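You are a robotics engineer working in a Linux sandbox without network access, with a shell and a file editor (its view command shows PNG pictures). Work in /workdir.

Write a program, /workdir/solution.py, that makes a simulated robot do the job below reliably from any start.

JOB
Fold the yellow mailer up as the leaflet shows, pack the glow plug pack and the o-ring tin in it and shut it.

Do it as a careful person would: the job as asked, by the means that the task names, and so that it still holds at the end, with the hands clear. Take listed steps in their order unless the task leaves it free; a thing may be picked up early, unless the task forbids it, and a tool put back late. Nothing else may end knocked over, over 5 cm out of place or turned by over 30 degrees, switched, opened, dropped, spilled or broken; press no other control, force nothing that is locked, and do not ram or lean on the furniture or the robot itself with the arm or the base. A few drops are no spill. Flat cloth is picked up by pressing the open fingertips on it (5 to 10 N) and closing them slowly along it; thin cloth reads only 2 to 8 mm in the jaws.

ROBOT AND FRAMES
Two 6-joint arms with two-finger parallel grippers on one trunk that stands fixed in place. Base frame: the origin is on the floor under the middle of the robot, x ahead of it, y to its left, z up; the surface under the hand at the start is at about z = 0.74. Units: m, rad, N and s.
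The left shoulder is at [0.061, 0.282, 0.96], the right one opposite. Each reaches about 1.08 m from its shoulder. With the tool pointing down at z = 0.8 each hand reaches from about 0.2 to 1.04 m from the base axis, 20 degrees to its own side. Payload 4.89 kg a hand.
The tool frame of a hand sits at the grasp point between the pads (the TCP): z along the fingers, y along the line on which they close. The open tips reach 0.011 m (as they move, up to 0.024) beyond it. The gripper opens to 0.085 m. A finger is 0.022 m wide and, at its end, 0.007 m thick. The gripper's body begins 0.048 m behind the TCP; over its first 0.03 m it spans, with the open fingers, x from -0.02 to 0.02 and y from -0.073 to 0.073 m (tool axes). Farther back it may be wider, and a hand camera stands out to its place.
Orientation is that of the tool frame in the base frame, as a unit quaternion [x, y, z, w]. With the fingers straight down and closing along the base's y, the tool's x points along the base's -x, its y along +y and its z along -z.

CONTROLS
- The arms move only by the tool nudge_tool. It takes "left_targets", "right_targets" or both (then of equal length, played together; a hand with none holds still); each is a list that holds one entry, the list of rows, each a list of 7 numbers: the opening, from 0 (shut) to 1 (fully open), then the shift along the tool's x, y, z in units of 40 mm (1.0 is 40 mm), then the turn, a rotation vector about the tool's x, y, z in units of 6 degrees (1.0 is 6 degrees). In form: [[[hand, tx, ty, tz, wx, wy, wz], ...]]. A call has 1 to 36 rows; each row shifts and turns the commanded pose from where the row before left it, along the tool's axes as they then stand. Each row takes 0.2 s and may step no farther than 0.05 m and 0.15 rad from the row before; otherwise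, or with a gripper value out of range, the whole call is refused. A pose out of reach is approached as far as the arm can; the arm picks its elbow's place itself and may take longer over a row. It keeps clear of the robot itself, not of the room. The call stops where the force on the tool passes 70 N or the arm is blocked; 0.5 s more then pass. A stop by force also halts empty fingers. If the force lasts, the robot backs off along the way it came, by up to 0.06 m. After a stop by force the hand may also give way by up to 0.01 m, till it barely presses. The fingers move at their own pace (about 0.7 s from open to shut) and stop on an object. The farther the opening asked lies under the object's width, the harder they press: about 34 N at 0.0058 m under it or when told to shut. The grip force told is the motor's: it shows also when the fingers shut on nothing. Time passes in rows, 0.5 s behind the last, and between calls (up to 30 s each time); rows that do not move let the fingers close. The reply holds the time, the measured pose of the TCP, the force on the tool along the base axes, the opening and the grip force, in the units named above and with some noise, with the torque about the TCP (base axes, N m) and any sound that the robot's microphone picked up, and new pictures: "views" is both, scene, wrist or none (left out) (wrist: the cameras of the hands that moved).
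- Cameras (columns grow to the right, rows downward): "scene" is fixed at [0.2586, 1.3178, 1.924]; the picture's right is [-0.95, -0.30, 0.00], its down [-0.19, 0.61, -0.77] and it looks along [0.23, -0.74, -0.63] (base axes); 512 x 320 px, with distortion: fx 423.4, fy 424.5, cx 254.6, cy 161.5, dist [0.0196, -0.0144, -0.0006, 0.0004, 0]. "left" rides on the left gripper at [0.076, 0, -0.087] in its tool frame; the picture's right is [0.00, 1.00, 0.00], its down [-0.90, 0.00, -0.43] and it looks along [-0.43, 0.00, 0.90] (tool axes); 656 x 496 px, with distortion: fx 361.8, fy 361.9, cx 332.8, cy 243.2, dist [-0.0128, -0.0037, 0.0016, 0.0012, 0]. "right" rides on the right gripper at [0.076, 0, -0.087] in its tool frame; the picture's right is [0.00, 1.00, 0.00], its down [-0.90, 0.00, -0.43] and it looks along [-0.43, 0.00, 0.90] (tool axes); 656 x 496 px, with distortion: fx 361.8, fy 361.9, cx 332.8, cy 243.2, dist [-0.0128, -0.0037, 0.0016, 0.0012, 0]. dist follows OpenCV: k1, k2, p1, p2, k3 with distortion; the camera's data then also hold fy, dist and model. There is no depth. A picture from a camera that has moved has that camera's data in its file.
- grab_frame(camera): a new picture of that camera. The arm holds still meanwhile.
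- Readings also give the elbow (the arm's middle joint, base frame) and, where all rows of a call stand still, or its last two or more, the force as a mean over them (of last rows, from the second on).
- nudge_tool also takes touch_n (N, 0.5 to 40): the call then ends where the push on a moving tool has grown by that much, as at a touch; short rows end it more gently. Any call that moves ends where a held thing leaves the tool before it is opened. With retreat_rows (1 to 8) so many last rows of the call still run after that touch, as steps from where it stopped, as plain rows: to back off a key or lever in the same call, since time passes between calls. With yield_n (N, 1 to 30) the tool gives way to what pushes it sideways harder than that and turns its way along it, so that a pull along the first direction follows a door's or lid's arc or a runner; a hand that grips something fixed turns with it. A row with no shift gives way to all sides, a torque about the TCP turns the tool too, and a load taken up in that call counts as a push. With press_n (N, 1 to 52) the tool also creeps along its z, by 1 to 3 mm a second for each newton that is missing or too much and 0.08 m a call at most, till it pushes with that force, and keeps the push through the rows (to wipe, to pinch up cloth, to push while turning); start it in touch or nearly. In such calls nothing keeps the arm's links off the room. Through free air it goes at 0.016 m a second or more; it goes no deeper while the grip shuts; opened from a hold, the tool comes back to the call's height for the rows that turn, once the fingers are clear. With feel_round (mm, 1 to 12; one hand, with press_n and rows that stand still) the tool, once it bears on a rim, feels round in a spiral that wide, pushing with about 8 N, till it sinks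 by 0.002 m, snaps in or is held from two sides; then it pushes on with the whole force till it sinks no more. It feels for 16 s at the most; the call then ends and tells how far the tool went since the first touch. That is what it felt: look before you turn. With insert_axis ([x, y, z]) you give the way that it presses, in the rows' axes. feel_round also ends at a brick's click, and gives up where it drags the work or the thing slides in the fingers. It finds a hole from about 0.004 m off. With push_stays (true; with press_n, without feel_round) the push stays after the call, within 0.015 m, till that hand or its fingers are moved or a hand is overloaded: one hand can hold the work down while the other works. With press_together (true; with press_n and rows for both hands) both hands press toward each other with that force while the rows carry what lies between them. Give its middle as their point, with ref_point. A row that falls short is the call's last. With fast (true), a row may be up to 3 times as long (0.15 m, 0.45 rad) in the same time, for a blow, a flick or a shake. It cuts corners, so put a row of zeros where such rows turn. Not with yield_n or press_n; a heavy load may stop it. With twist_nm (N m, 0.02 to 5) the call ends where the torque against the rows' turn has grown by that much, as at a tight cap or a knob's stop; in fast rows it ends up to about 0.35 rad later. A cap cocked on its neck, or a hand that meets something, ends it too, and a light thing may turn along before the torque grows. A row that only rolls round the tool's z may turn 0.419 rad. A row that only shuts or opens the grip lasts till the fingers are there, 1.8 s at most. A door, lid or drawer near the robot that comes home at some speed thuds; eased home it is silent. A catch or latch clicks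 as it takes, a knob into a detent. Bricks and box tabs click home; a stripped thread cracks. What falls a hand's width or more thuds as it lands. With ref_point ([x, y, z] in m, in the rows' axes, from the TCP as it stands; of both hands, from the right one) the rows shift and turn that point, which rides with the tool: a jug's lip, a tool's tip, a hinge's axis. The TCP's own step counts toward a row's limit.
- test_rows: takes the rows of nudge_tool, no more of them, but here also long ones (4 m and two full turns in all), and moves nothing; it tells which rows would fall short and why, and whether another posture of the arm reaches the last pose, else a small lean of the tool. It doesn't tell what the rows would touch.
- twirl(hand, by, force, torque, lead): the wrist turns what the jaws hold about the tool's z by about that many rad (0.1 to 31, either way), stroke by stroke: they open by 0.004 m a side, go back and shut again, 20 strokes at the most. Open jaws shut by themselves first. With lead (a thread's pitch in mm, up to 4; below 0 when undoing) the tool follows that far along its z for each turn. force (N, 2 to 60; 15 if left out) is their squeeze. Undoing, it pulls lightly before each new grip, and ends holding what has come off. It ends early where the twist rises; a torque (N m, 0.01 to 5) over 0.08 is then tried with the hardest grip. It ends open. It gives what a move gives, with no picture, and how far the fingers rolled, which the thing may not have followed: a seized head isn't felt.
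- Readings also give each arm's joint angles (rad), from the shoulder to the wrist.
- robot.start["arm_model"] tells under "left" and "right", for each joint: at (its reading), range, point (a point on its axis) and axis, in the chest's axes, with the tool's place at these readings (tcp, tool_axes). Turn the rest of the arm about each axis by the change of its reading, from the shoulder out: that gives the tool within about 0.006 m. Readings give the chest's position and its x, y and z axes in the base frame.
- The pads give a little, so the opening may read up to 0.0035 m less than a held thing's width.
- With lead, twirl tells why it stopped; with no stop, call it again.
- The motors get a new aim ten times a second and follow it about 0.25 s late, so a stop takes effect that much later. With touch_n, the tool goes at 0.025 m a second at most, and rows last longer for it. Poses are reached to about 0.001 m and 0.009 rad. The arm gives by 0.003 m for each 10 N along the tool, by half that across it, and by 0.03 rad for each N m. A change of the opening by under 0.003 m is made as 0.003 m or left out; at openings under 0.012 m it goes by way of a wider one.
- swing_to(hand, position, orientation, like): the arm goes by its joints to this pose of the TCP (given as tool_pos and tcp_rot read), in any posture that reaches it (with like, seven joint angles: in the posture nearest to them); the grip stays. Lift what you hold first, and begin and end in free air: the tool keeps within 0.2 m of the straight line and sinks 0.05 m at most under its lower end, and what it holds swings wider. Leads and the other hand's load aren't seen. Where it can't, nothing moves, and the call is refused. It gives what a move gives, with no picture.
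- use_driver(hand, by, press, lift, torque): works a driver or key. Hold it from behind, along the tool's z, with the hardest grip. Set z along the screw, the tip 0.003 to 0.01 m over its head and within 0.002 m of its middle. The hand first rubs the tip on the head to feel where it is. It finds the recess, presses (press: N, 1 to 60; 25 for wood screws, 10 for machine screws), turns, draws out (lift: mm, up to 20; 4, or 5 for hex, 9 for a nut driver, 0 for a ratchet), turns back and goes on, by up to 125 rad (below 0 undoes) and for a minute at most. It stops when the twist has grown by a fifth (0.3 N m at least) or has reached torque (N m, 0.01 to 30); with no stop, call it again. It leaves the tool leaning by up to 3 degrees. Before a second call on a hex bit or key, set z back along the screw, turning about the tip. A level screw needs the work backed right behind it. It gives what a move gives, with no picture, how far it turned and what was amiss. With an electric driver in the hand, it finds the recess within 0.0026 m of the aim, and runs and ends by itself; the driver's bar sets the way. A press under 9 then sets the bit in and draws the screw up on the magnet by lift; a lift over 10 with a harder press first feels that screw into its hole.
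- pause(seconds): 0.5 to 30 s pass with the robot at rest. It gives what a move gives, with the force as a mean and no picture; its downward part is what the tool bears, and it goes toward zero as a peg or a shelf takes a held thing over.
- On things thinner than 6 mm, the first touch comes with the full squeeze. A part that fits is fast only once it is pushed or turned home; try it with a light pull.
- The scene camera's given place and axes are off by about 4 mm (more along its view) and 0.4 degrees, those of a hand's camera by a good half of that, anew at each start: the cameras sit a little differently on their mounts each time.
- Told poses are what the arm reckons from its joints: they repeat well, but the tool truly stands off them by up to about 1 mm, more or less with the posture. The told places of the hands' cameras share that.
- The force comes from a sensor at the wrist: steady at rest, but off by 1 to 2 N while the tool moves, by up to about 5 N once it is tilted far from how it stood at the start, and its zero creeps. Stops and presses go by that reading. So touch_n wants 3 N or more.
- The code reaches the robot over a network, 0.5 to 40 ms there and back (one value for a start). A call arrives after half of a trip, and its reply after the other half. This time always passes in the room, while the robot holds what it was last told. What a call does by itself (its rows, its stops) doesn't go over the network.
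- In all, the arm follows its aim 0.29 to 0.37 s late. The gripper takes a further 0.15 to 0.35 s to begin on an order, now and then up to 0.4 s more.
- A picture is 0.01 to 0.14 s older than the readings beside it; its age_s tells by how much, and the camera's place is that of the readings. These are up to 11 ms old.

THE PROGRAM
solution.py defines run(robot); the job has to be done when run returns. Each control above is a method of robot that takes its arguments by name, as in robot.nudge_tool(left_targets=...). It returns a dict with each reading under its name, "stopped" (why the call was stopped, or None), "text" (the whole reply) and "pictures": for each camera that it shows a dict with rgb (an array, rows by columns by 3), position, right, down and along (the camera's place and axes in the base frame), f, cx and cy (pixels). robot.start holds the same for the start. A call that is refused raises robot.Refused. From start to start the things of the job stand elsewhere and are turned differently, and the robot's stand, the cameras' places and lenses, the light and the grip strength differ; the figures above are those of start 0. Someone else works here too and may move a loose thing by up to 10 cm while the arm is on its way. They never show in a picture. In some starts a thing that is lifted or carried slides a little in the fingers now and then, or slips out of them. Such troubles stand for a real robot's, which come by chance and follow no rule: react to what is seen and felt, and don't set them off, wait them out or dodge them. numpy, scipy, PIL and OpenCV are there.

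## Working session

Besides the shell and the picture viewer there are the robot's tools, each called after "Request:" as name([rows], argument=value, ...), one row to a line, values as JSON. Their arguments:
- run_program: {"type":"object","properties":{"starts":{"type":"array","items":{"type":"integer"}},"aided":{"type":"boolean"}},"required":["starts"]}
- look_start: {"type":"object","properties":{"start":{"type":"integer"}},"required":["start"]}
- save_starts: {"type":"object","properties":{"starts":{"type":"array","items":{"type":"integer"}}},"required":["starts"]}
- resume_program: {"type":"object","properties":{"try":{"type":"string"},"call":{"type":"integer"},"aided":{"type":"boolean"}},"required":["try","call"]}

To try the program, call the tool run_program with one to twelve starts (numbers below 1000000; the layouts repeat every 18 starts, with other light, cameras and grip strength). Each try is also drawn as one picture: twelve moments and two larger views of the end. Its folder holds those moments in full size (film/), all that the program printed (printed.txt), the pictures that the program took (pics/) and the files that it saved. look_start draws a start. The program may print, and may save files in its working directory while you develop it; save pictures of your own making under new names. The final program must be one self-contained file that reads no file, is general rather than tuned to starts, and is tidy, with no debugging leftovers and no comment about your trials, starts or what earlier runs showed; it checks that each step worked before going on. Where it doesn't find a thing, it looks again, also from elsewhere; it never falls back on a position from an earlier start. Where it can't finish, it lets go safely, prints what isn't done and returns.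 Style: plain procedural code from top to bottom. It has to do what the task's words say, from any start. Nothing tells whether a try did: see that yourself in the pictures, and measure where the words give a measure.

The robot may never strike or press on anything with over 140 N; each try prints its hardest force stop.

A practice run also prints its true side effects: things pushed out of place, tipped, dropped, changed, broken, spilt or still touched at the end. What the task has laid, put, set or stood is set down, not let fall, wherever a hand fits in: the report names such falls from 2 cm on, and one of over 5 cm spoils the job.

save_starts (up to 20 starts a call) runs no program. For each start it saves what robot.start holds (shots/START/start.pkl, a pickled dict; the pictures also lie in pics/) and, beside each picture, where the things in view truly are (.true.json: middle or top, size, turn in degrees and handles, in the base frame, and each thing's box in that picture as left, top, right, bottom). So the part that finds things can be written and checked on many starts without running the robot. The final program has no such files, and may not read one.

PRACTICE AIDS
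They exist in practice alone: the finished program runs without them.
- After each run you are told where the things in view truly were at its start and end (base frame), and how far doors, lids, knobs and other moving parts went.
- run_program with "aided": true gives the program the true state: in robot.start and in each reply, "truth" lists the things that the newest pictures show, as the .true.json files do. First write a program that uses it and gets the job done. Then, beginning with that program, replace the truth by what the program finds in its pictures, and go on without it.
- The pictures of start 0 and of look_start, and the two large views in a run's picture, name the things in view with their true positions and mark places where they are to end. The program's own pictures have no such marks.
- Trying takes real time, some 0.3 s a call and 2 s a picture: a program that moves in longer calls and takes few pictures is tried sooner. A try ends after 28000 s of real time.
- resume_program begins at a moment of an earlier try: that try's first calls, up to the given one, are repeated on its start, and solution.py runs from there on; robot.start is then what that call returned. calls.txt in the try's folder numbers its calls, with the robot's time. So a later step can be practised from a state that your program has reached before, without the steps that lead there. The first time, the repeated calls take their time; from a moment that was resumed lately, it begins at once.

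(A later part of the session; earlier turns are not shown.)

```bash
cd /workdir && sed -n 640,1267p solution.py
```

```text
        est, agree = measure(shots, S['est'], parts)
        if agree < 0.6:
            rough = S['est']
            for scale in (3, 1, 0.5):
                for name, step in (('x', 6), ('y', 6), ('yaw', 2)):
                    rough = scan(shots, rough, name, rough[name] + scale * step * np.arange(-7, 8))
            for names in (parts, [name for name in PANELS if name != 'base']):
                if agree < 0.6:
                    est, agree = max((est, agree), measure(shots, rough, names), key=lambda result: result[1])
        if agree > 0.5:
            S['est'] = est
            mailer_frame()
            return
    if S['est']['front'] > 20:
        raise Failed('the mailer does not look as it should')
    S['est'].update(dict.fromkeys(PANELS, 0.0))
    S['est'], _ = search('mailer', find_blank)
    mailer_frame()


# ---------------------------------------------------------------- the items

def holds_item(h):
    return S['reply'][h + '_gripper_force'] > 1 and width(h) > S['gap'][h] + 0.7


def pick_up(name):
    """Take an item by its middle and lift it just off the table. Gives the side of the hand that holds it."""
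    place = S['items'].pop(name, None)
    if place is None:
        place = search_item(name)
    robot_frame()
    side = -1 if place[1] > 0 else 1
    h, (_, length, breadth) = hand(side), ITEMS[name]

    def over(z, gap=85):
        x, y, direction = in_frame(place)
        roll = 0 if length == breadth else aim(h)[3] + wrap(2 * (direction + 90 - aim(h)[3])) / 2
        return [x, y, z, roll if abs(roll) < 110 else wrap(roll + 180), 0, 0, gap]

    go(h, over(max(aim(h)[2], 280)))
    for z in (190, 60, 60, 60):
        go(h, over(z))
        shots = take(h)
        before, place = place, find_item(name, shots)
        if place is None:
            raise Slip(f'the {name} is no longer there')
        if z == 60 and np.linalg.norm(place[:2] - before[:2]) < 8:
            break
    go(h, over(35, breadth + 26))
    go(h, over(7, breadth + 26), touch_n=6)
    go(h, *[over(7, breadth + 5)] * 3, *[over(7, breadth - 3)] * 4)
    if not holds_item(h) or width(h) > breadth + 4:
        raise Slip(f'the jaws missed the {name}')
    S['carrying'] = True
    shift(h, (0, 0, 9), step=3)
    return side


def carry(h, *ways):
    go(h, *ways, step=25)
    if not holds_item(h):
        raise Slip('the item slipped out of the jaws')


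def lower_item(h, z):
    """Go down to that height, or until something bears the item or the hand."""
    try:
        shift(h, (0, 0, z - aim(h)[2]), step=6, touch_n=3)
    except Slip:
        pass


def release_item(h, margin):
    S['carrying'] = False
    stand(h, S['gap'][h] + margin, 4)


def set_aside(name, spot):
    h = hand(pick_up(name))
    carry(h, [*in_frame([*spot, 0])[:2], *aim(h)[2:]])
    lower_item(h, 6)
    release_item(h, 22)
    S['items'][name] = np.array([*spot, aim(h)[3]])
    shift(h, (0, 0, 290))


def turning_place(yaw):
    """Where the blank is turned: near the table's edge, but farther in while its lid hangs over."""
    return S['edge'] + 85 + 40 * max(sind(yaw), 0), 0, yaw


def clear_table():
    """Set the items aside that lie where the blank and the hands will go."""
    for _ in range(8):
        S['est'], shots = search('mailer', find_blank, least=2)
        _, wood, _ = table_maps(shots)
        busy = (np.abs(GRID[..., 1]) < 300).astype(np.uint8)
        start = np.array([S['est']['x'], S['est']['y']])
        for x, y in np.linspace(start, turning_place(S['est']['yaw'])[:2], 8):
            for panel, (axes, offset) in zip(PANELS.values(), placed({**S['est'], 'x': x, 'y': y}).values()):
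                cv2.fillPoly(busy, [to_cells(np.array(panel[3]) @ axes[:2, :2].T + offset[:2])], 1)
        room = distance_to(busy)
        all_clear = True
        for name, (_, length, _) in ITEMS.items():
            place = find_item(name, shots)
            S['items'][name] = place = search_item(name) if place is None else place
            radius = length / 2 + 4
            column, row = to_cells(place)
            if room[row, column] > radius:
                continue
            all_clear = False
            bare = cv2.medianBlur((wood > 0.3).astype(np.uint8), 7)
            cv2.circle(bare, (int(column), int(row)), int((radius + 15) / CELL), 1, -1)
            good = (room > radius + 18) & (distance_to(bare == 0) > radius + 12) & (GRID[..., 1] * place[1] > 0)
            good &= (GRID[..., 0] > S['edge'] + radius + 30) & (GRID[..., 0] < S['edge'] + 330) & (np.linalg.norm(GRID, axis=2) < 980)
            if not good.any():
                raise Failed(f'there is no room to set the {name} aside')
            try:
                set_aside(name, GRID[good][np.argmin(np.linalg.norm(GRID[good] - place[:2], axis=1))])
            except Slip:
                withdraw()
                break
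        if all_clear:
            return
    raise Failed('the items could not be set aside')


def lay_in(name, spot, top):
    """Carry an item into the box and let it go over that spot, where its top will be that high."""
    side = pick_up(name)
    mailer_frame()
    h = hand(side)
    x, _, z, roll, _, _, gap = aim(h)
    # The hand leans forward to clear the upright lid; the pack's length runs across the box.
    roll, lean = (0, -4) if name == 'o-ring tin' else (90 if roll > 0 else -90, -7)
    low, high = [side * 200, -10, z, roll, 0, 0, gap], [side * 200, -30, 88, roll, 0, lean, gap]
    above = [[spot[0], -30, 88, roll, 0, lean, gap], [*spot, 85, roll, 0, lean, gap]]
    carry(h, [side * max(abs(x), 220), -10, *aim(h)[2:]], low)
    carry(h, high, *above)
    lower_item(h, top - 11)
    if where(h)[2] > top + 8:
        carry(h, *above[::-1], high, moved(low, (0, 0, 15)))
        lower_item(h, 6)
        raise Slip(f'the {name} did not go into the box')
    release_item(h, 10)
    go(h, [*spot, 100, roll, 0, lean, gap + 10], [spot[0], -50, 130, roll, 0, lean, gap + 10],
       [side * 150, -70, 230, roll / 2, side * 15, lean, 0])


def item_in_box(name, top):
    """Where an item lies in the box, seen from above, as (X, Y, direction). None where it is not there."""
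    for side, roll in ((-1, 0), (1, 90)):
        h = hand(side)
        mailer_frame()
        go(h, [0, -30, 240, roll, 0, -5, 85], [-roll / 2, -10 - roll / 4, 150, roll, 0, -8, 85])
        shots = take(h)
        place = find_item(name, shots, top)
        go(h, [0, -40, 240, roll, 0, -5, 0], mirror(side, CLOSE_VIEWS[0]))
        if place is not None and np.all(np.abs(in_frame(place)[:2]) < [70, 45]):
            return in_frame(place)
    return None


def hold_box():
    press_on('right', (83, -34, 62), 0, 57, 0, 18, approach=30)


def slide_item(place, spot, top):
    """Move an item that lies in the box under a light press of the fingertips."""
    ways = [[x, y, top + 3, 0, 0, -8, 0] for x, y in np.linspace(place[:2], spot, 6)]
    hold_box()
    go('left', moved(ways[0], (0, -25, 200)), moved(ways[0], (0, 0, 60)))
    go('left', ways[0], touch_n=6)
    go('left', *[ways[0]] * 4, *ways, press_n=5)
    lift_off('left')
    shift('left', (0, -30, 170))
    lift_off('right')


def pack(name, spot, top, least, most):
    """Lay an item on a spot in the box, and see that its middle lies between least and most (X, Y). Gives where it lies."""
    place = None
    for _ in range(6):
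        try:
            if place is None:
                lay_in(name, spot, top)
            else:
                slide_item(place, spot, top)
        except Slip:
            withdraw()
        look()
        place = item_in_box(name, top)
        if place is not None and np.all(place[:2] > least) and np.all(place[:2] < most):
            return place
    raise Failed(f'the {name} is not in the box')


# ---------------------------------------------------------------- bringing the blank to the table's edge

def drag(*poses):
    """Slide and turn the blank through these poses (x, y, yaw) under two hands that press on it."""
    robot_frame()
    path = np.array([[S['est'][key] for key in ('x', 'y', 'yaw')], *poses], float)
    middle = (path[0, 2] + path[-1, 2]) / 2

    def ways(*poses, z=7):
        return {hand(side): [[-y + side * 92 * cosd(yaw - middle), x + side * 92 * sind(yaw - middle), z, yaw - middle, 0, 0, 0]
                             for x, y, yaw in poses] for side in (-1, 1)}

    move(ways(path[0], z=250))
    move(ways(path[0], z=30))
    move(ways(path[0]), touch_n=10)
    move(ways(*[path[0]] * 5), press_n=10)
    steps = [pose for a, b in zip(path, path[1:])
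             for pose in np.linspace(a, b, int(max(np.linalg.norm(b[:2] - a[:2]) / 12, abs(b[2] - a[2]) / 4)) + 3)[1:]]
    move(ways(*steps), press_n=10)
    move({h: [moved(aim(h), (0, 0, 30)), moved(aim(h), (0, 0, 240))] for h in HANDS})
    settle(*HANDS)


def position_blank(slack):
    """Bring the blank square to the table's front edge, so that its front wall hangs over."""
    x = S['edge'] + 58
    for _ in range(14):
        est = S['est']
        off = wrap(S['square'] - est['yaw'])
        if abs(off) < slack / 2 and abs(est['x'] - x) < slack and abs(est['y']) < 4 * slack:
            mailer_frame()
            return
        try:
            if abs(off) < 30:
                drag((x, 0, est['yaw'] + off))
            else:
                drag(turning_place(est['yaw']), turning_place(est['yaw'] + np.clip(off, -70, 70)))
        except Slip:
            withdraw()
        if est['back'] < 20:
            S['est'], _ = search('mailer', find_blank)
        else:
            est.update(x=x, y=0, yaw=S['square'])
            look('back')
    raise Failed('the blank could not be brought to the edge of the table')


# ---------------------------------------------------------------- the front and back walls

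def on_wall(end, x, angle, roll, lean_x, lean_y):
    """Fingertips on the outer face of the front (end -1) or back (+1) wall, which is raised by that angle."""
    normal = np.array([0, -end * sind(angle), cosd(angle)])
    point = np.array([x, end * (51.4 + 50 * cosd(angle)), 1.4 + 50 * sind(angle)])
    return touching(point - 1.4 * normal, normal, roll, lean_x, lean_y)


def set_crease(end, way):
    """Push a wall on past upright until its ears meet the flat side walls, and let the crease set."""
    for angle in np.arange(132, 156, 2.5):
        go('right', way(angle), way(angle))
        if force('right') @ [0, end * sind(angle), -cosd(angle)] > 6:
            break
    call('pause', seconds=6)


def raise_back_wall():
    def under_flap(angle):
        return np.array([45, 51.4 + 185 * cosd(angle), 185 * sind(angle), 0, 58, 0, 0])

    def way(angle):
        return on_wall(1, 15, angle, 90, np.interp(angle, [80, 115], [28, 10]), np.interp(angle, [75, 95, 130], [36, 33, 5]))

    def behind_lid(x, angle, radius, lean_x, lean_y):
        return moved(on_wall(1, x, angle, 90, lean_x, lean_y), (radius - 50) * np.array([0, cosd(angle), sind(angle)]))

    flat = S['est']['back'] < 20
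    if flat:
        position_blank(9)
    first = 7 if flat else min(S['est']['back'] - 13, 60)
    go('right', moved(under_flap(first), (110, 0, 80)), moved(under_flap(first), (70, 0, 0)))
    if flat:
        # Pressing the overhanging front wall down rocks the lid's end up, so that a finger gets under it.
        go('left', [-30, -95, 60, -90, 0, 0, 0], [-30, -95, 6, -90, 0, 0, 0])
        shift('left', (0, 1, -16), step=3)
    go('right', under_flap(first), step=15)
    if flat:
        shift('left', (0, -1, 16), step=3)
    press_on('left', (-35, -22, 3), -40, -28, -46, 30, approach=40)
    go('right', *[under_flap(angle) for angle in np.linspace(first + 3, 100, 16)])
    go('right', behind_lid(35, 100, 185, 15, 30), behind_lid(25, 97, 120, 15, 32), way(95), step=15)
    go('right', way(105), way(115), way(125), step=6)
    set_crease(1, way)
    go('right', *[way(angle) for angle in (120, 105, 95, 85, 70)], step=6)
    go('right', [70, 100, 45, 90, 28, 32, 0], [170, 105, 60, 90, 25, 20, 0], [220, 100, 120, 90, 0, 0, 0], step=20)
    lift_off('left')
    go('left', [-80, -80, 110, -30, -30, -15, 0])
    S['est']['back'] = 78


def raise_front_wall():
    def way(angle):
        return on_wall(-1, 25, angle, np.interp(angle, [70, 125], [20, 0]), 20, np.interp(angle, [60, 120], [-30, -5]))

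    if S['est']['front'] < 20:
        position_blank(14)
    go('right', [220, -100, 120, 0, 10, 0, 0], [25, -150, 40, 20, 20, -30, 0], [25, -130, -25, 20, 20, -30, 0])
    press_on('left', (-35, 15, 3), -10, -35, -8, 35, approach=70)
    go('right', [25, -100, -12, 20, 20, -30, 0], *[way(angle) for angle in range(20, 131, 10)], step=6)
    set_crease(-1, way)
    go('right', *[way(angle) for angle in (115, 100, 85, 70, 60)], step=8)
    go('right', [25, -120, 100, 0, 10, 0, 0], [200, -100, 110, 0, 30, 0, 0])
    lift_off('left')
    go('left', [-60, -10, 110, -10, -30, -8, 0])
    S['est']['front'] = 82


# ---------------------------------------------------------------- ears and wings

def swing_in(side, crease, sweep):
    """Fold an ear or wing about a point on its upright crease, far enough past square that it springs back to square.

    The sweep lists its angles with the finger's distance from the crease.
    """
    def way(angle, radius):
        normal = np.array([-sind(angle), -end * cosd(angle), 0])
        point = crease + radius * np.array([cosd(angle), -end * sind(angle), 0])
        return mirror(side, touching(point - 1.4 * normal, normal, 0, 50, 0))

    end, z = np.sign(crease[1]), crease[2]
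    h, path = hand(side), [way(*stage) for stage in sweep]
    behind = moved(path[0], (0, end * 24, 0))
    go(h, moved(behind, (side * 70, 0, 45)), behind)
    go(h, *path, step=6)
    call('pause', seconds=5.5)
    go(h, *path[-2:3:-1], step=8)
    go(h, mirror(side, [125, end * 21, z + 16, 0, 50, 0, 0]), mirror(side, [185, end * 21, z + 50, 0, 50, 0, 0]))


def fold_ears(side):
    def on_front(y, z, gap):
        return mirror(side, [-42 - 0.36 * (z - 22), y, z, -90, -20, 0, gap])

    holder = hand(-side)
    pinch(holder, on_front(-55, 85, 45), on_front(-55, 22, 45), on_front(-51.4, 22, 0), 2.8)
    shift(holder, (0, 0, -1.5))
    # The front wall is held upright, while the back wall leans out. An ear that stands out over the side wall would jam it.
    for name, y in ((('back ear', side), 51.7 + 26 * cosd(S['est']['back'])), (('front ear', side), -51.7)):
        if S['est'][name] < EAR_FOLDED:
            swing_in(side, (80, y, 26), ((0, 36), (20, 36), (40, 36), (60, 36), (80, 36), (105, 28), (120, 32), (135, 37), (148, 38)))
            S['est'][name] = 83
    go(holder, on_front(-51.4, 22, 0), *[on_front(-54, 22, 45)] * 5)
    go(holder, on_front(-54, 110, 45))


def on_flap(side, angle, gap, up=0):
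    """The pose of this side's hand on the tuck flap, which is bent forward by that angle while the lid stands upright."""
    axes = turn([angle, 0, 0]) @ turn([0, side * 20, 0]) @ attitude(side * 90, 0, 0)
    tip = np.array([0, 52, 160]) + turn([angle, 0, 0]) @ [side * 0.36 * up, 0, 12 + up]
    return S['origin'] + S['axes'] @ (tip - axes[:, 2] * finger_reach(gap)), S['axes'] @ axes, gap


def grip_flap(side):
    angle = max(S['est']['flap'], 0) if S['est']['flap'] > 10 else 0
    pinch(hand(side), *[to_way(*on_flap(side, angle, gap, up)) for gap, up in ((50, 65), (50, 0), (0, 0))], 2.8)
    return angle


def fold_wing(side):
    grip_flap(-side)
    swing_in(side, (72, 51.7, 132), ((0, 40), (20, 40), (40, 40), (60, 40), (80, 40), (105, 32), (120, 36), (135, 39), (150, 40)))
    let_go(hand(-side), 50, 70)
    S['est']['wing', side] = 88


# ---------------------------------------------------------------- the side walls

def astride(side, inner, outer, z, lean=-13):
    """Jaws that straddle this side's wall, with their pads at these distances from the box's middle.

    The hand leans forward so that its body clears the upright lid and its palm stays over the middle of the wall.
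    """
    return mirror(side, [(inner + outer) / 2, np.interp(lean, [-40, -13], [23, 3]), z, 0, 0, lean, outer - inner])


def grip_back_ear(side):
    """Hold the box by the back ear of this side, and stand the back wall upright with it."""
    def way(angle, up, gap, x):
        inboard = 24 + 0.36 * up
        return mirror(side, [x, 51.4 - inboard * sind(angle) + (16 + up) * cosd(angle),
                             1.4 + inboard * cosd(angle) + (16 + up) * sind(angle), 0, 0, 70 - angle, gap])

    h, angle = hand(side), S['est']['back']
    pinch(h, way(angle, 70, 34, 83), way(angle, 0, 34, 83), way(angle, 0, 0, 80), 2.8)
    go(h, *[way(upright, 0, 0, 80) for upright in np.linspace(angle, 88, 5)])
    shift(h, (0, 0, -5), step=2)


def grip_side_wall(side):
    h = hand(side)
    pinch(h, astride(side, 62, 98, 80), astride(side, 62, 98, 22), astride(side, 80, 80, 22), 9.6)
    shift(h, (0, 0, -3))


def rock(side, angle):
    """With the other side's hand, tip the box about its far bottom edge so that this side rises."""
    h = hand(-side)
    position, axes = S['told'][h]
    pivot = S['origin'] + S['axes'] @ [-side * 83, 0, 0]
    turns = [turn(S['axes'][:, 1] * -side * angle * part) for part in np.linspace(0.2, 1, 5)]
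    play({h: [(pivot + tip @ (position - pivot), tip @ axes, S['gap'][h]) for tip in turns]})


def roll_flat_wall(side):
    """Raise a flat side wall and bend its inner half over the ears, so that the open jaws come to straddle it."""
    def rising(angle):
        normal = np.array([-sind(angle), 0, cosd(angle)])
        point = np.array([83.3 + 105 * cosd(angle), -8, 1.4 + 105 * sind(angle)])
        lean_x, lean_y = np.interp(angle, [20, 90], [45, 15]), np.interp(angle, [20, 60], [0, -13])
        return mirror(side, touching(point - 1.4 * normal, normal, 0, lean_x, lean_y))

    def rolling(angle):
        normal = np.array([-cosd(angle), 0, -sind(angle)])
        point = np.array([83.3 - 6.9 * sind(angle / 2) - 38 * sind(angle), -8, 60.4 + 6.9 * cosd(angle / 2) + 38 * cosd(angle)])
        lean_x, gap = np.interp(angle, [0, 60], [15, 0]), np.interp(angle, [20, 70], [0, 55])
        return mirror(side, touching(point - 1.4 * normal, normal, 0, lean_x, -13, gap))

    h = hand(side)
    go(h, mirror(side, [240, 0, 100, 0, 45, 0, 0]), mirror(side, [240, 0, 11, 0, 45, 0, 0]))
    rock(side, 8)
    go(h, mirror(side, [195, 0, 11, 0, 45, 0, 0]), step=10)
    rock(side, -8)
    go(h, *[rising(angle) for angle in range(15, 91, 5)], step=12)
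    go(h, *[rolling(angle) for angle in range(10, 81, 10)], step=5)
    go(h, astride(side, 46, 101, 66), astride(side, 46, 101, 50), step=4)


def roll_curled_wall(side):
    """Scoop up a side wall that has sprung open again, with its curled inner half between the open jaws."""
    def scooping(angle, radius=50, lean=50, gap=85):
        x, z = 83.3 + radius * cosd(angle) + 2 * sind(angle), max(radius * sind(angle), 8)
        forward = np.interp(angle, [30, 80], [0, -13])
        return mirror(side, [x - gap / 2 * cosd(lean), 0, z + gap / 2 * sind(lean), 0, lean, forward, gap])

    h, first = hand(side), np.clip(S['est']['wall', side] - 15, 8, 45)
    go(h, moved(scooping(first, 100), (0, 0, 90)), scooping(first, 100))
    go(h, *[scooping(angle) for angle in np.linspace(first, 90, 12)], step=8)
    go(h, scooping(90, lean=35, gap=70), scooping(90, lean=15, gap=50), step=5)


def lock_side_wall(side):
    """Fold the inner half down between the jaws and press on the wall's top with the palm until the tab clicks home."""
    def work(*stages, step):
        # The holding hand is told its pose as well, so that it keeps its load if the move is interrupted.
        move({h: [astride(side, *stage) for stage in stages], holder: [held] * len(stages)}, step=step)

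    h, holder, clicks = hand(side), hand(-side), S['clicks']
    held = aim(holder)
    work((46, 87, 45, -20), (48, 86, 27, -36), (58, 85, 26, -40), (62, 85, 26, -40), step=4)
    for inner in (77, 79, 76):
        work(*[(stage, 85, 26, -40) for stage in (66, 70, inner, inner, inner, inner)], step=4)
        for z in range(18, -16, -3):
            work((inner, 85, z, -40), step=1.5)
            if force(h)[2] > (34 if S['clicks'] > clicks else 44):
                break
        call('pause', seconds=1)
        if S['clicks'] > clicks:
            # Pads that cling to the card hold the palm off it, so they are eased for a last push.
            work(*[(74, 87, z, -40)] * 5, *[(74, 87, min(z, 3), -40)] * 2, step=1.5)
            break
        work((inner, 85, where(h)[2], -40), *[(66, 85, where(h)[2], -40)] * 3, step=4)
    let_go(h, 36)


def fold_side_wall(side):
    holder, est, clicks = hand(-side), S['est'], S['clicks']
    second = est['wall', -side] > WALL_LOCKED
    if second:
        grip_side_wall(-side)
    else:
        grip_back_ear(-side)
    if est['top', side] + est['inner', side] < 50:
        roll_flat_wall(side)
    else:
        roll_curled_wall(side)
    est.update({('wall', side): 45, ('top', side): 40, ('inner', side): 65})
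    lock_side_wall(side)
    if S['clicks'] > clicks:
        est.update({'front': 89, 'back': 89.5, ('wall', side): 90, ('top', side): 88, ('inner', side): 92,
                    ('front ear', side): 90, ('back ear', side): 90})
        if second:
            # The finished box is set back from the table's edge, but kept within reach.
            back = max(min(S['edge'] + 110, 660) - est['x'], 0)
            shift(holder, S['axes'].T @ [back, 0, 0], step=10)
            est['x'] += back
    let_go(holder, 36)


# ---------------------------------------------------------------- the lid

def bend_flap():
    start = grip_flap(-1)
    hold_box()
    play({'left': [on_flap(-1, angle, 0) for angle in np.linspace(start, 86, 18)[1:]]})
    call('pause', seconds=5)
    play({'left': [on_flap(-1, angle, 0) for angle in range(80, 49, -5)]})
    let_go('left', 40, 70)
    lift_off('right')
    S['est']['flap'] = 48


def on_lid(lid, radius, out=1.4):
    """A point on the outer face of the lid, which has come down by that angle."""
    return np.array([0, 51.4 - radius * sind(lid) + out * cosd(lid), 60.8 + radius * cosd(lid) + out * sind(lid)])


def finger_at(which, point, lean, gap):
    """The left hand with the tip of its front (-1) or rear (+1) finger at a point.

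    The farther it leans away from the robot, the more it tilts toward its own shoulder, which keeps the wrist within reach.
    """
    tilt = np.clip(1.4 * (lean - 8), 0, 35)
    axes = turn([-lean, 0, 0]) @ turn([0, -tilt, 0]) @ attitude(-90, 0, 0)
    tip = point + turn([-lean, 0, 0]) @ [0, -which * gap / 2, 9 * sind(tilt)]
    return to_way(S['origin'] + S['axes'] @ (tip - axes[:, 2] * finger_reach(gap)), S['axes'] @ axes, gap)


def shut_lid():
    """Squeeze the flap toward the lid between the open fingers, lead it in behind the front wall and press the lid home."""
    def front_finger(lid, flap, radius, gap):
        angle = lid + flap
        point = on_lid(lid, 99.2, 0) + [0, -radius * sind(angle) + 1.4 * cosd(angle), radius * cosd(angle) + 1.4 * sind(angle)]
        return finger_at(-1, point, 32.5 - lid, gap)

    def rear_finger(lid, lean, gap):
        return finger_at(1, on_lid(lid, 65), lean, gap)

    lid, flap = max(S['est']['lid'], 0), S['est']['flap']
    if lid < 64:
        hold_box()
        first = front_finger(lid, flap, 44, 64)
        go('left', [-20, -10, 270, -90, -15, 0, 64], moved(first, (0, 0, 45)), moved(first, (0, 0, 10)))
        go('left', *[front_finger(lid, angle, 44, 64) for angle in np.linspace(flap, 95, 6)], step=5)
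        go('left', front_finger(lid, 105, 42, 58), front_finger(lid, 112, 38, 48), *[front_finger(lid, 115, 34, 39)] * 3, step=3)
        go('left', *[front_finger(angle, 115, 34, 39) for angle in np.linspace(lid, max(lid, 26), 6)], step=5)
        # The holding hand leaves before the wing comes down past it.
        shift('right', (50, 0, 40), step=15)
        settle('right')
        go('left', *[front_finger(angle, 115, 34, 39) for angle in np.linspace(max(lid, 26), 65, 9)], step=5)
        go('left', rear_finger(66, -26, 45), rear_finger(68, -18, 55), rear_finger(72, -14, 60), step=4)
    else:
        go('left', moved(rear_finger(lid, -10, 60), (0, 0, 90)), moved(rear_finger(lid, -10, 60), (0, 0, 6)))
    go('left', *[rear_finger(angle, -10, 60) for angle in np.linspace(max(lid, 74), 93, 9)], step=4)
    call('pause', seconds=4)
    shift('left', (0, 0, 90), step=15)
    S['est'].update(lid=90, flap=105)


# ---------------------------------------------------------------- the job

# The least angles at which a part counts as folded.
WALL_RAISED, EAR_FOLDED, WALL_LOCKED, WING_FOLDED, FLAP_BENT, FLAP_TUCKED, LID_SHUT = 66, 64, 84, 76, 36, 82, 86.5


def fold(what, action, least, remedy=None):
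    """Do a step until each part in least is seen folded that far. The remedy comes after each failure."""
    for _ in range(4):
        try:
            action()
        except Slip:
            withdraw()
        look(*least)
        if all(S['est'][name] >= angle for name, angle in least.items()):
            return
        if remedy:
            remedy()
    raise Failed(f'{what} did not stay folded')


def fold_both_ears(side):
    ears = ('back ear', side), ('front ear', side)
    S['est'].update(dict.fromkeys(ears, 0.0))
    fold('an ear', lambda: fold_ears(side), dict.fromkeys(ears, EAR_FOLDED))


def free_side_wall(side):
    """Measure a side wall that has not locked. If it has not even risen, fold its ears farther out of its way."""
    look(('wall', side), ('top', side), ('inner', side))
    if S['est']['wall', side] < 15:
        fold_both_ears(side)


def find_table():
    (S['edge'], S['square']), shots = search('edge of the table', find_edge, least=2)
    S['est'] = find_blank(shots) or search('mailer', find_blank)[0]
    calibrate()
    S['edge'], S['square'] = find_edge(shots) or (S['edge'], S['square'])


def run(robot):
    S.update(robot=robot, reply=robot.start, est=first_estimate(), items={}, clicks=0, carrying=False)
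    S.update(told={h: measured(h) for h in HANDS}, gap={h: float(np.clip(width(h), 0, 85)) for h in HANDS})
    left_to_do = ['folding the mailer up', 'packing the glow plug pack', 'packing the o-ring tin', 'shutting the mailer']
    try:
        find_table()
        clear_table()
        position_blank(6)
        calibrate()

        fold('the back wall', raise_back_wall, {'back': WALL_RAISED})
        fold('the front wall', raise_front_wall, {'front': WALL_RAISED})
        for side in (1, -1):
            fold_both_ears(side)
        for side in (-1, 1):
            fold('a side wall', lambda: fold_side_wall(side), {('wall', side): WALL_LOCKED}, lambda: free_side_wall(side))
        left_to_do.pop(0)

        # The tin goes on top of the pack, and both keep clear of where the lid's wings and flap will come.
        x, y, _ = pack('glow plug pack', (0, -10), 20, least=(-8, -20), most=(8, 2))
        left_to_do.pop(0)
        pack('o-ring tin', (x, max(y + 2, -10)), 37, least=(-36, -17), most=(36, 45))
        left_to_do.pop(0)

        for side in (-1, 1):
            fold('a wing of the lid', lambda: fold_wing(side), {('wing', side): WING_FOLDED})
        fold('the tuck flap', bend_flap, {'flap': FLAP_BENT})
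        fold('the lid', shut_lid, {'lid': LID_SHUT, 'flap': FLAP_TUCKED})
        print('The mailer is folded, packed and shut.')
    except (Failed, Slip) as trouble:
        withdraw()
        print(f'Stopped: {trouble}. Not done: {", ".join(left_to_do)}.')
```

Request:
run_program(starts=[124,125,126,127,128,129,130,131,132,133,134,138], aided=false)

```text
start 124: the program ran to its end; ended at 762 s after 386 calls; force stops 0; side effects: none; picture: runs/059_start124/film.png
truly, at the start (base frame, m): yellow mailer middle [0.612, 0.0, 0.741], turned -89.0 degrees; glow plug pack middle [0.701, 0.25, 0.748], turned -83.0 degrees; yellow mailer inside top [0.616, 0.0, 0.743], turned -89.0 degrees; o-ring tin middle [0.539, -0.286, 0.748], turned -61.0 degrees; yellow mailer right inner wall middle [0.616, -0.178, 0.741], turned to -0.0 degrees (shut 90.0, open 0.0); yellow mailer right wall top middle [0.616, -0.146, 0.741], turned to -0.0 degrees (shut 90.0, open 0.0); yellow mailer right outer wall middle [0.615, -0.113, 0.741], turned to -0.0 degrees (shut 90.0, open 0.0); yellow mailer right front ear middle [0.535, -0.104, 0.741], turned to -0.0 degrees (shut 90.0, open 0.0); yellow mailer right back ear middle [0.694, -0.101, 0.741], turned to 0.0 degrees (shut 90.0, open 0.0); yellow mailer left inner wall middle [0.608, 0.178, 0.741], turned to -0.0 degrees (shut 90.0, open 0.0); yellow mailer left wall top middle [0.609, 0.146, 0.741], turned to -0.0 degrees (shut 90.0, open 0.0); yellow mailer front wall middle [0.532, -0.002, 0.741], turned to 0.0 degrees (shut 90.0, open 0.0); yellow mailer right lid wing middle [0.775, -0.09, 0.741], turned to 0.0 degrees (shut 90.0, open 0.0); yellow mailer left outer wall middle [0.61, 0.113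, 0.741], turned to -0.0 degrees (shut 90.0, open 0.0); yellow mailer back wall middle [0.694, 0.002, 0.741], turned to -0.0 degrees (shut 90.0, open 0.0); yellow mailer left back ear middle [0.69, 0.104, 0.741], turned to 0.0 degrees (shut 90.0, open 0.0)
truly, at the end (base frame, m): yellow mailer right wall top middle [0.57, -0.077, 0.8], turned to 93.3 degrees (shut 90.0, open 0.0); yellow mailer left wall top middle [0.56, 0.083, 0.8], turned to 93.1 degrees (shut 90.0, open 0.0); yellow mailer right outer wall middle [0.57, -0.08, 0.771], turned to 89.5 degrees (shut 90.0, open 0.0); yellow mailer right lid wing middle [0.571, -0.069, 0.777], turned to 89.0 degrees (shut 90.0, open 0.0); yellow mailer left outer wall middle [0.56, 0.087, 0.771], turned to 89.5 degrees (shut 90.0, open 0.0); yellow mailer left lid wing middle [0.562, 0.076, 0.777], turned to 89.0 degrees (shut 90.0, open 0.0); yellow mailer right inner wall middle [0.57, -0.073, 0.771], turned to 86.0 degrees (shut 90.0, open 0.0); yellow mailer left inner wall middle [0.56, 0.08, 0.771], turned to 86.2 degrees (shut 90.0, open 0.0); yellow mailer lid middle [0.566, 0.003, 0.798], turned to 91.5 degrees (shut 90.0, open 0.0); yellow mailer front wall middle [0.513, 0.0, 0.771], turned to 89.3 degrees (shut 90.0, open 0.0); yellow mailer tuck flap middle [0.516, 0.0, 0.77], turned to 88.1 degrees (shut 90.0, open 0.0); yellow mailer back wall middle [0.616, 0.006, 0.771], turned to 91.1 degrees (shut 90.0, open 0.0)
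truly, parts that move: yellow mailer right inner wall turns from 90 (shut) to 0 (open) degrees: -0 at the start, -0 to 104.2 on the way, 86 at the end; yellow mailer right wall top turns from 90 (shut) to 0 (open) degrees: -0 at the start, -0 to 99 on the way, 93.3 at the end; yellow mailer right outer wall turns from 90 (shut) to 0 (open) degrees: -0 at the start, -0 to 90.4 on the way, 89.5 at the end; yellow mailer right front ear turns from 90 (shut) to 0 (open) degrees: -0 at the start, -5.3 to 146.3 on the way, 89.4 at the end; yellow mailer right back ear turns from 90 (shut) to 0 (open) degrees: 0 at the start, -2.6 to 144.1 on the way, 89.5 at the end; yellow mailer left inner wall turns from 90 (shut) to 0 (open) degrees: -0 at the start, -0 to 108.7 on the way, 86.2 at the end; yellow mailer left wall top turns from 90 (shut) to 0 (open) degrees: -0 at the start, -0 to 94.8 on the way, 93.1 at the end; yellow mailer front wall turns from 90 (shut) to 0 (open) degrees: 0 at the start, -2.6 to 137.3 on the way, 89.3 at the end
The mailer is folded, packed and shut.

start 125: the program ran to its end; ended at 715 s after 350 calls; force stops 0; side effects: none; picture: runs/059_start125/film.png
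truly, at the start (base frame, m): yellow mailer middle [0.659, -0.109, 0.741], turned 70.0 degrees; glow plug pack middle [0.712, 0.124, 0.748], turned -15.0 degrees; yellow mailer inside top [0.656, -0.107, 0.743], turned 70.0 degrees; o-ring tin middle [0.657, -0.434, 0.748], turned 169.0 degrees; yellow mailer right lid wing middle [0.541, 0.035, 0.741], turned to 0.0 degrees (shut 90.0, open 0.0); yellow mailer right back ear middle [0.62, 0.015, 0.741], turned to 0.0 degrees (shut 90.0, open 0.0); yellow mailer lid middle [0.509, -0.053, 0.741], turned to -0.0 degrees (shut 90.0, open 0.0); yellow mailer tuck flap middle [0.438, -0.027, 0.741], turned to -0.0 degrees (shut 90.0, open 0.0); yellow mailer back wall middle [0.583, -0.081, 0.741], turned to -0.0 degrees (shut 90.0, open 0.0); yellow mailer right wall top middle [0.71, 0.028, 0.741], turned to -0.0 degrees (shut 90.0, open 0.0); yellow mailer right outer wall middle [0.699, -0.003, 0.741], turned to -0.0 degrees (shut 90.0, open 0.0); yellow mailer right inner wall middle [0.721, 0.058, 0.741], turned to -0.0 degrees (shut 90.0, open 0.0); yellow mailer left lid wing middle [0.476, -0.141, 0.741], turned to 0.0 degrees (shut 90.0, open 0.0); yellow mailer right front ear middle [0.77, -0.04, 0.741], turned to -0.0 degrees (shut 90.0, open 0.0); yellow mailer left inner wall middle [0.598, -0.275, 0.741], turned to -0.0 degrees (shut 90.0, open 0.0); yellow mailer left back ear middle [0.549, -0.177, 0.741], turned to 0.0 degrees (shut 90.0, open 0.0)
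truly, at the end (base frame, m): yellow mailer left wall top middle [0.555, 0.082, 0.8], turned to 93.3 degrees (shut 90.0, open 0.0); yellow mailer right wall top middle [0.573, -0.077, 0.8], turned to 93.5 degrees (shut 90.0, open 0.0); yellow mailer left outer wall middle [0.555, 0.085, 0.771], turned to 89.5 degrees (shut 90.0, open 0.0); yellow mailer left lid wing middle [0.557, 0.074, 0.777], turned to 89.0 degrees (shut 90.0, open 0.0); yellow mailer right outer wall middle [0.573, -0.081, 0.771], turned to 89.5 degrees (shut 90.0, open 0.0); yellow mailer right lid wing middle [0.573, -0.07, 0.777], turned to 88.9 degrees (shut 90.0, open 0.0); yellow mailer left inner wall middle [0.555, 0.078, 0.771], turned to 86.0 degrees (shut 90.0, open 0.0); yellow mailer right inner wall middle [0.572, -0.074, 0.771], turned to 85.8 degrees (shut 90.0, open 0.0); yellow mailer lid middle [0.564, 0.002, 0.799], turned to 90.7 degrees (shut 90.0, open 0.0); yellow mailer tuck flap middle [0.515, -0.003, 0.771], turned to 88.8 degrees (shut 90.0, open 0.0); yellow mailer front wall middle [0.512, -0.003, 0.771], turned to 89.4 degrees (shut 90.0, open 0.0); yellow mailer back wall middle [0.614, 0.008, 0.771], turned to 91.0 degrees (shut 90.0, open 0.0)
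truly, parts that move: yellow mailer right lid wing turns from 90 (shut) to 0 (open) degrees: 0 at the start, 0 to 147.6 on the way, 88.9 at the end; yellow mailer right back ear turns from 90 (shut) to 0 (open) degrees: 0 at the start, -4.2 to 143.6 on the way, 89.4 at the end; yellow mailer lid turns from 90 (shut) to 0 (open) degrees: -0 at the start, -7 to 90.7 on the way, 90.7 at the end; yellow mailer tuck flap turns from 90 (shut) to 0 (open) degrees: -0 at the start, -0 to 115.9 on the way, 88.8 at the end; yellow mailer back wall turns from 90 (shut) to 0 (open) degrees: -0 at the start, -0 to 136.7 on the way, 91 at the end; yellow mailer right wall top turns from 90 (shut) to 0 (open) degrees: -0 at the start, -0 to 98.8 on the way, 93.5 at the end; yellow mailer right outer wall turns from 90 (shut) to 0 (open) degrees: -0 at the start, -0 to 90.4 on the way, 89.5 at the end; yellow mailer right inner wall turns from 90 (shut) to 0 (open) degrees: -0 at the start, -0 to 108.6 on the way, 85.8 at the end
The mailer is folded, packed and shut.

start 126: the program ran to its end; ended at 656 s after 321 calls; force stops 0; side effects: none; picture: runs/059_start126/film.png
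truly, at the start (base frame, m): yellow mailer middle [0.666, 0.014, 0.741], turned -103.0 degrees; glow plug pack middle [0.641, 0.406, 0.748], turned -94.0 degrees; yellow mailer inside top [0.67, 0.013, 0.743], turned -103.0 degrees; o-ring tin middle [0.667, -0.319, 0.748], turned 173.0 degrees; yellow mailer right inner wall middle [0.626, -0.159, 0.741], turned to -0.0 degrees (shut 90.0, open 0.0); yellow mailer right wall top middle [0.633, -0.128, 0.741], turned to -0.0 degrees (shut 90.0, open 0.0); yellow mailer right front ear middle [0.565, -0.067, 0.741], turned to -0.0 degrees (shut 90.0, open 0.0); yellow mailer right outer wall middle [0.64, -0.096, 0.741], turned to -0.0 degrees (shut 90.0, open 0.0); yellow mailer right back ear middle [0.72, -0.104, 0.741], turned to 0.0 degrees (shut 90.0, open 0.0); yellow mailer front wall middle [0.588, 0.033, 0.741], turned to 0.0 degrees (shut 90.0, open 0.0); yellow mailer left front ear middle [0.612, 0.132, 0.741], turned to -0.0 degrees (shut 90.0, open 0.0); yellow mailer back wall middle [0.745, -0.004, 0.741], turned to -0.0 degrees (shut 90.0, open 0.0); yellow mailer right lid wing middle [0.801, -0.113, 0.741], turned to 0.0 degrees (shut 90.0, open 0.0); yellow mailer left inner wall middle [0.707, 0.187, 0.741], turned to -0.0 degrees (shut 90.0, open 0.0); yellow mailer left wall top middle [0.699, 0.156, 0.741], turned to -0.0 degrees (shut 90.0, open 0.0); yellow mailer left outer wall middle [0.692, 0.124, 0.741], turned to -0.0 degrees (shut 90.0, open 0.0)
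truly, at the end (base frame, m): yellow mailer left wall top middle [0.564, 0.082, 0.8], turned to 91.3 degrees (shut 90.0, open 0.0); yellow mailer right wall top middle [0.559, -0.079, 0.8], turned to 94.4 degrees (shut 90.0, open 0.0); yellow mailer left outer wall middle [0.564, 0.085, 0.771], turned to 89.5 degrees (shut 90.0, open 0.0); yellow mailer right outer wall middle [0.559, -0.082, 0.771], turned to 89.6 degrees (shut 90.0, open 0.0); yellow mailer left lid wing middle [0.565, 0.074, 0.777], turned to 89.0 degrees (shut 90.0, open 0.0); yellow mailer right lid wing middle [0.56, -0.071, 0.777], turned to 89.0 degrees (shut 90.0, open 0.0); yellow mailer left inner wall middle [0.564, 0.078, 0.772], turned to 88.0 degrees (shut 90.0, open 0.0); yellow mailer right inner wall middle [0.559, -0.075, 0.771], turned to 84.9 degrees (shut 90.0, open 0.0); yellow mailer lid middle [0.562, 0.001, 0.798], turned to 91.5 degrees (shut 90.0, open 0.0); yellow mailer front wall middle [0.509, 0.003, 0.771], turned to 89.4 degrees (shut 90.0, open 0.0); yellow mailer tuck flap middle [0.512, 0.003, 0.77], turned to 88.1 degrees (shut 90.0, open 0.0); yellow mailer back wall middle [0.612, 0.0, 0.771], turned to 91.1 degrees (shut 90.0, open 0.0)
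truly, parts that move: yellow mailer right inner wall turns from 90 (shut) to 0 (open) degrees: -0 at the start, -0 to 109.4 on the way, 84.9 at the end; yellow mailer right wall top turns from 90 (shut) to 0 (open) degrees: -0 at the start, -0 to 98.7 on the way, 94.4 at the end; yellow mailer right front ear turns from 90 (shut) to 0 (open) degrees: -0 at the start, -4.7 to 143.8 on the way, 89.4 at the end; yellow mailer right outer wall turns from 90 (shut) to 0 (open) degrees: -0 at the start, -0 to 90.4 on the way, 89.6 at the end; yellow mailer right back ear turns from 90 (shut) to 0 (open) degrees: 0 at the start, -2.1 to 146.2 on the way, 89.5 at the end; yellow mailer front wall turns from 90 (shut) to 0 (open) degrees: 0 at the start, -2.4 to 137 on the way, 89.4 at the end; yellow mailer left front ear turns from 90 (shut) to 0 (open) degrees: -0 at the start, -4.7 to 149.4 on the way, 89.4 at the end; yellow mailer back wall turns from 90 (shut) to 0 (open) degrees: -0 at the start, -0 to 135.5 on the way, 91.1 at the end
The mailer is folded, packed and shut.

start 127: the program ran to its end; ended at 684 s after 337 calls; force stops 0; side effects: none; picture: runs/059_start127/film.png
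truly, at the start (base frame, m): yellow mailer middle [0.625, 0.003, 0.741], turned -66.0 degrees; glow plug pack middle [0.643, 0.298, 0.748], turned -25.0 degrees; yellow mailer inside top [0.629, 0.005, 0.743], turned -66.0 degrees; o-ring tin middle [0.738, -0.268, 0.748], turned 80.0 degrees; yellow mailer right front ear middle [0.595, -0.123, 0.741], turned to -0.0 degrees (shut 90.0, open 0.0); yellow mailer left inner wall middle [0.552, 0.165, 0.741], turned to -0.0 degrees (shut 90.0, open 0.0); yellow mailer front wall middle [0.552, -0.03, 0.741], turned to 0.0 degrees (shut 90.0, open 0.0); yellow mailer right outer wall middle [0.672, -0.1, 0.741], turned to -0.0 degrees (shut 90.0, open 0.0); yellow mailer right wall top middle [0.685, -0.13, 0.741], turned to -0.0 degrees (shut 90.0, open 0.0); yellow mailer right inner wall middle [0.698, -0.159, 0.741], turned to -0.0 degrees (shut 90.0, open 0.0); yellow mailer left wall top middle [0.565, 0.136, 0.741], turned to -0.0 degrees (shut 90.0, open 0.0); yellow mailer left outer wall middle [0.578, 0.106, 0.741], turned to -0.0 degrees (shut 90.0, open 0.0); yellow mailer left front ear middle [0.51, 0.064, 0.741], turned to -0.0 degrees (shut 90.0, open 0.0); yellow mailer left back ear middle [0.655, 0.129, 0.741], turned to 0.0 degrees (shut 90.0, open 0.0); yellow mailer right back ear middle [0.74, -0.057, 0.741], turned to 0.0 degrees (shut 90.0, open 0.0); yellow mailer back wall middle [0.699, 0.037, 0.741], turned to -0.0 degrees (shut 90.0, open 0.0)
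truly, at the end (base frame, m): yellow mailer right wall top middle [0.566, -0.075, 0.8], turned to 94.8 degrees (shut 90.0, open 0.0); yellow mailer left wall top middle [0.561, 0.085, 0.8], turned to 93.2 degrees (shut 90.0, open 0.0); yellow mailer right outer wall middle [0.566, -0.078, 0.771], turned to 89.6 degrees (shut 90.0, open 0.0); yellow mailer right lid wing middle [0.567, -0.067, 0.777], turned to 88.9 degrees (shut 90.0, open 0.0); yellow mailer right inner wall middle [0.566, -0.071, 0.771], turned to 84.5 degrees (shut 90.0, open 0.0); yellow mailer left outer wall middle [0.56, 0.088, 0.771], turned to 89.5 degrees (shut 90.0, open 0.0); yellow mailer left lid wing middle [0.562, 0.077, 0.777], turned to 88.9 degrees (shut 90.0, open 0.0); yellow mailer left inner wall middle [0.561, 0.081, 0.771], turned to 86.1 degrees (shut 90.0, open 0.0); yellow mailer lid middle [0.564, 0.005, 0.799], turned to 90.9 degrees (shut 90.0, open 0.0); yellow mailer tuck flap middle [0.515, 0.003, 0.771], turned to 88.7 degrees (shut 90.0, open 0.0); yellow mailer front wall middle [0.512, 0.003, 0.771], turned to 89.4 degrees (shut 90.0, open 0.0); yellow mailer back wall middle [0.614, 0.007, 0.771], turned to 91.0 degrees (shut 90.0, open 0.0)
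truly, parts that move: yellow mailer right front ear turns from 90 (shut) to 0 (open) degrees: -0 at the start, -20 to 147.5 on the way, 89.4 at the end; yellow mailer left inner wall turns from 90 (shut) to 0 (open) degrees: -0 at the start, -0 to 108.5 on the way, 86.1 at the end; yellow mailer front wall turns from 90 (shut) to 0 (open) degrees: 0 at the start, -2.4 to 143.6 on the way, 89.4 at the end; yellow mailer right outer wall turns from 90 (shut) to 0 (open) degrees: -0 at the start, -0 to 90.4 on the way, 89.6 at the end; yellow mailer right wall top turns from 90 (shut) to 0 (open) degrees: -0 at the start, -0 to 99.1 on the way, 94.8 at the end; yellow mailer right inner wall turns from 90 (shut) to 0 (open) degrees: -0 at the start, -0 to 105.7 on the way, 84.5 at the end; yellow mailer left wall top turns from 90 (shut) to 0 (open) degrees: -0 at the start, -0 to 98.4 on the way, 93.2 at the end; yellow mailer left outer wall turns from 90 (shut) to 0 (open) degrees: -0 at the start, -0 to 90.4 on the way, 89.5 at the end
The mailer is folded, packed and shut.

start 128: the program ran to its end; ended at 750 s after 426 calls; force stops 0; side effects: none; picture: runs/059_start128/film.png
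truly, at the start (base frame, m): yellow mailer middle [0.774, -0.042, 0.741], turned -28.0 degrees; glow plug pack middle [0.842, 0.278, 0.748], turned 177.0 degrees; yellow mailer inside top [0.776, -0.039, 0.743], turned -28.0 degrees; o-ring tin middle [0.583, -0.308, 0.748], turned -119.0 degrees; yellow mailer left inner wall middle [0.617, 0.041, 0.741], turned to -0.0 degrees (shut 90.0, open 0.0); yellow mailer left wall top middle [0.645, 0.026, 0.741], turned to -0.0 degrees (shut 90.0, open 0.0); yellow mailer left back ear middle [0.72, 0.076, 0.741], turned to 0.0 degrees (shut 90.0, open 0.0); yellow mailer left lid wing middle [0.766, 0.143, 0.741], turned to 0.0 degrees (shut 90.0, open 0.0); yellow mailer left outer wall middle [0.674, 0.01, 0.741], turned to -0.0 degrees (shut 90.0, open 0.0); yellow mailer left front ear middle [0.646, -0.065, 0.741], turned to -0.0 degrees (shut 90.0, open 0.0); yellow mailer back wall middle [0.812, 0.03, 0.741], turned to -0.0 degrees (shut 90.0, open 0.0); yellow mailer front wall middle [0.736, -0.114, 0.741], turned to 0.0 degrees (shut 90.0, open 0.0); yellow mailer lid middle [0.849, 0.1, 0.741], turned to -0.0 degrees (shut 90.0, open 0.0); yellow mailer right front ear middle [0.828, -0.16, 0.741], turned to -0.0 degrees (shut 90.0, open 0.0); yellow mailer tuck flap middle [0.884, 0.167, 0.741], turned to -0.0 degrees (shut 90.0, open 0.0)
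truly, at the end (base frame, m): yellow mailer middle [0.605, 0.004, 0.741], turned -86.0 degrees; glow plug pack middle [0.599, 0.005, 0.751], turned 95.0 degrees; yellow mailer inside top [0.609, 0.004, 0.743], turned -86.0 degrees; o-ring tin middle [0.582, -0.147, 0.748], turned -112.0 degrees; yellow mailer right lid wing middle [0.663, -0.085, 0.851], turned to 0.0 degrees (shut 90.0, open 0.0); yellow mailer left lid wing middle [0.649, 0.101, 0.851], turned to 0.0 degrees (shut 90.0, open 0.0); yellow mailer tuck flap middle [0.656, 0.008, 0.926], turned to 1.1 degrees (shut 90.0, open 0.0); yellow mailer right wall top middle [0.611, -0.076, 0.8], turned to 94.0 degrees (shut 90.0, open 0.0); yellow mailer left wall top middle [0.599, 0.084, 0.8], turned to 93.4 degrees (shut 90.0, open 0.0); yellow mailer right front ear middle [0.582, -0.078, 0.77], turned to 89.4 degrees (shut 90.0, open 0.0); yellow mailer right outer wall middle [0.611, -0.079, 0.771], turned to 89.6 degrees (shut 90.0, open 0.0); yellow mailer left outer wall middle [0.598, 0.087, 0.771], turned to 89.5 degrees (shut 90.0, open 0.0); yellow mailer right inner wall middle [0.611, -0.072, 0.771], turned to 85.3 degrees (shut 90.0, open 0.0); yellow mailer left inner wall middle [0.599, 0.08, 0.771], turned to 85.9 degrees (shut 90.0, open 0.0); yellow mailer lid middle [0.656, 0.008, 0.85], turned to -0.4 degrees (shut 90.0, open 0.0); yellow mailer front wall middle [0.554, 0.0, 0.771], turned to 90.1 degrees (shut 90.0, open 0.0)
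truly, parts that move: yellow mailer left inner wall turns from 90 (shut) to 0 (open) degrees: -0 at the start, -0 to 109.4 on the way, 85.9 at the end; yellow mailer left wall top turns from 90 (shut) to 0 (open) degrees: -0 at the start, -0 to 94.8 on the way, 93.4 at the end; yellow mailer left back ear turns from 90 (shut) to 0 (open) degrees: 0 at the start, -0.8 to 147.7 on the way, 89.4 at the end; yellow mailer left lid wing turns from 90 (shut) to 0 (open) degrees: 0 at the start, 0 to 0.1 on the way, 0 at the end; yellow mailer left outer wall turns from 90 (shut) to 0 (open) degrees: -0 at the start, -0 to 90.4 on the way, 89.5 at the end; yellow mailer left front ear turns from 90 (shut) to 0 (open) degrees: -0 at the start, -5.2 to 147.7 on the way, 89.4 at the end; yellow mailer back wall turns from 90 (shut) to 0 (open) degrees: -0 at the start, -0.1 to 134.7 on the way, 90.3 at the end; yellow mailer front wall turns from 90 (shut) to 0 (open) degrees: 0 at the start, -2.6 to 137.3 on the way, 90.1 at the end
Stopped: the o-ring tin is not in the box. Not done: packing the o-ring tin, shutting the mailer.

start 129: the program ran to its end; ended at 668 s after 337 calls; force stops 0; side effects: none; picture: runs/059_start129/film.png
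truly, at the start (base frame, m): yellow mailer middle [0.633, -0.12, 0.741], turned -104.0 degrees; glow plug pack middle [0.718, 0.223, 0.748], turned 102.0 degrees; yellow mailer inside top [0.637, -0.121, 0.743], turned -104.0 degrees; o-ring tin middle [0.532, -0.498, 0.748], turned -88.0 degrees; yellow mailer left front ear middle [0.581, -0.001, 0.741], turned to -0.0 degrees (shut 90.0, open 0.0); yellow mailer left inner wall middle [0.677, 0.053, 0.741], turned to -0.0 degrees (shut 90.0, open 0.0); yellow mailer left wall top middle [0.669, 0.022, 0.741], turned to -0.0 degrees (shut 90.0, open 0.0); yellow mailer left outer wall middle [0.661, -0.01, 0.741], turned to -0.0 degrees (shut 90.0, open 0.0); yellow mailer right inner wall middle [0.589, -0.292, 0.741], turned to -0.0 degrees (shut 90.0, open 0.0); yellow mailer right wall top middle [0.597, -0.261, 0.741], turned to -0.0 degrees (shut 90.0, open 0.0); yellow mailer front wall middle [0.555, -0.1, 0.741], turned to 0.0 degrees (shut 90.0, open 0.0); yellow mailer right outer wall middle [0.605, -0.229, 0.741], turned to -0.0 degrees (shut 90.0, open 0.0); yellow mailer right back ear middle [0.685, -0.239, 0.741], turned to 0.0 degrees (shut 90.0, open 0.0); yellow mailer left back ear middle [0.736, -0.04, 0.741], turned to 0.0 degrees (shut 90.0, open 0.0); yellow mailer right lid wing middle [0.766, -0.25, 0.741], turned to 0.0 degrees (shut 90.0, open 0.0); yellow mailer right front ear middle [0.531, -0.199, 0.741], turned to -0.0 degrees (shut 90.0, open 0.0)
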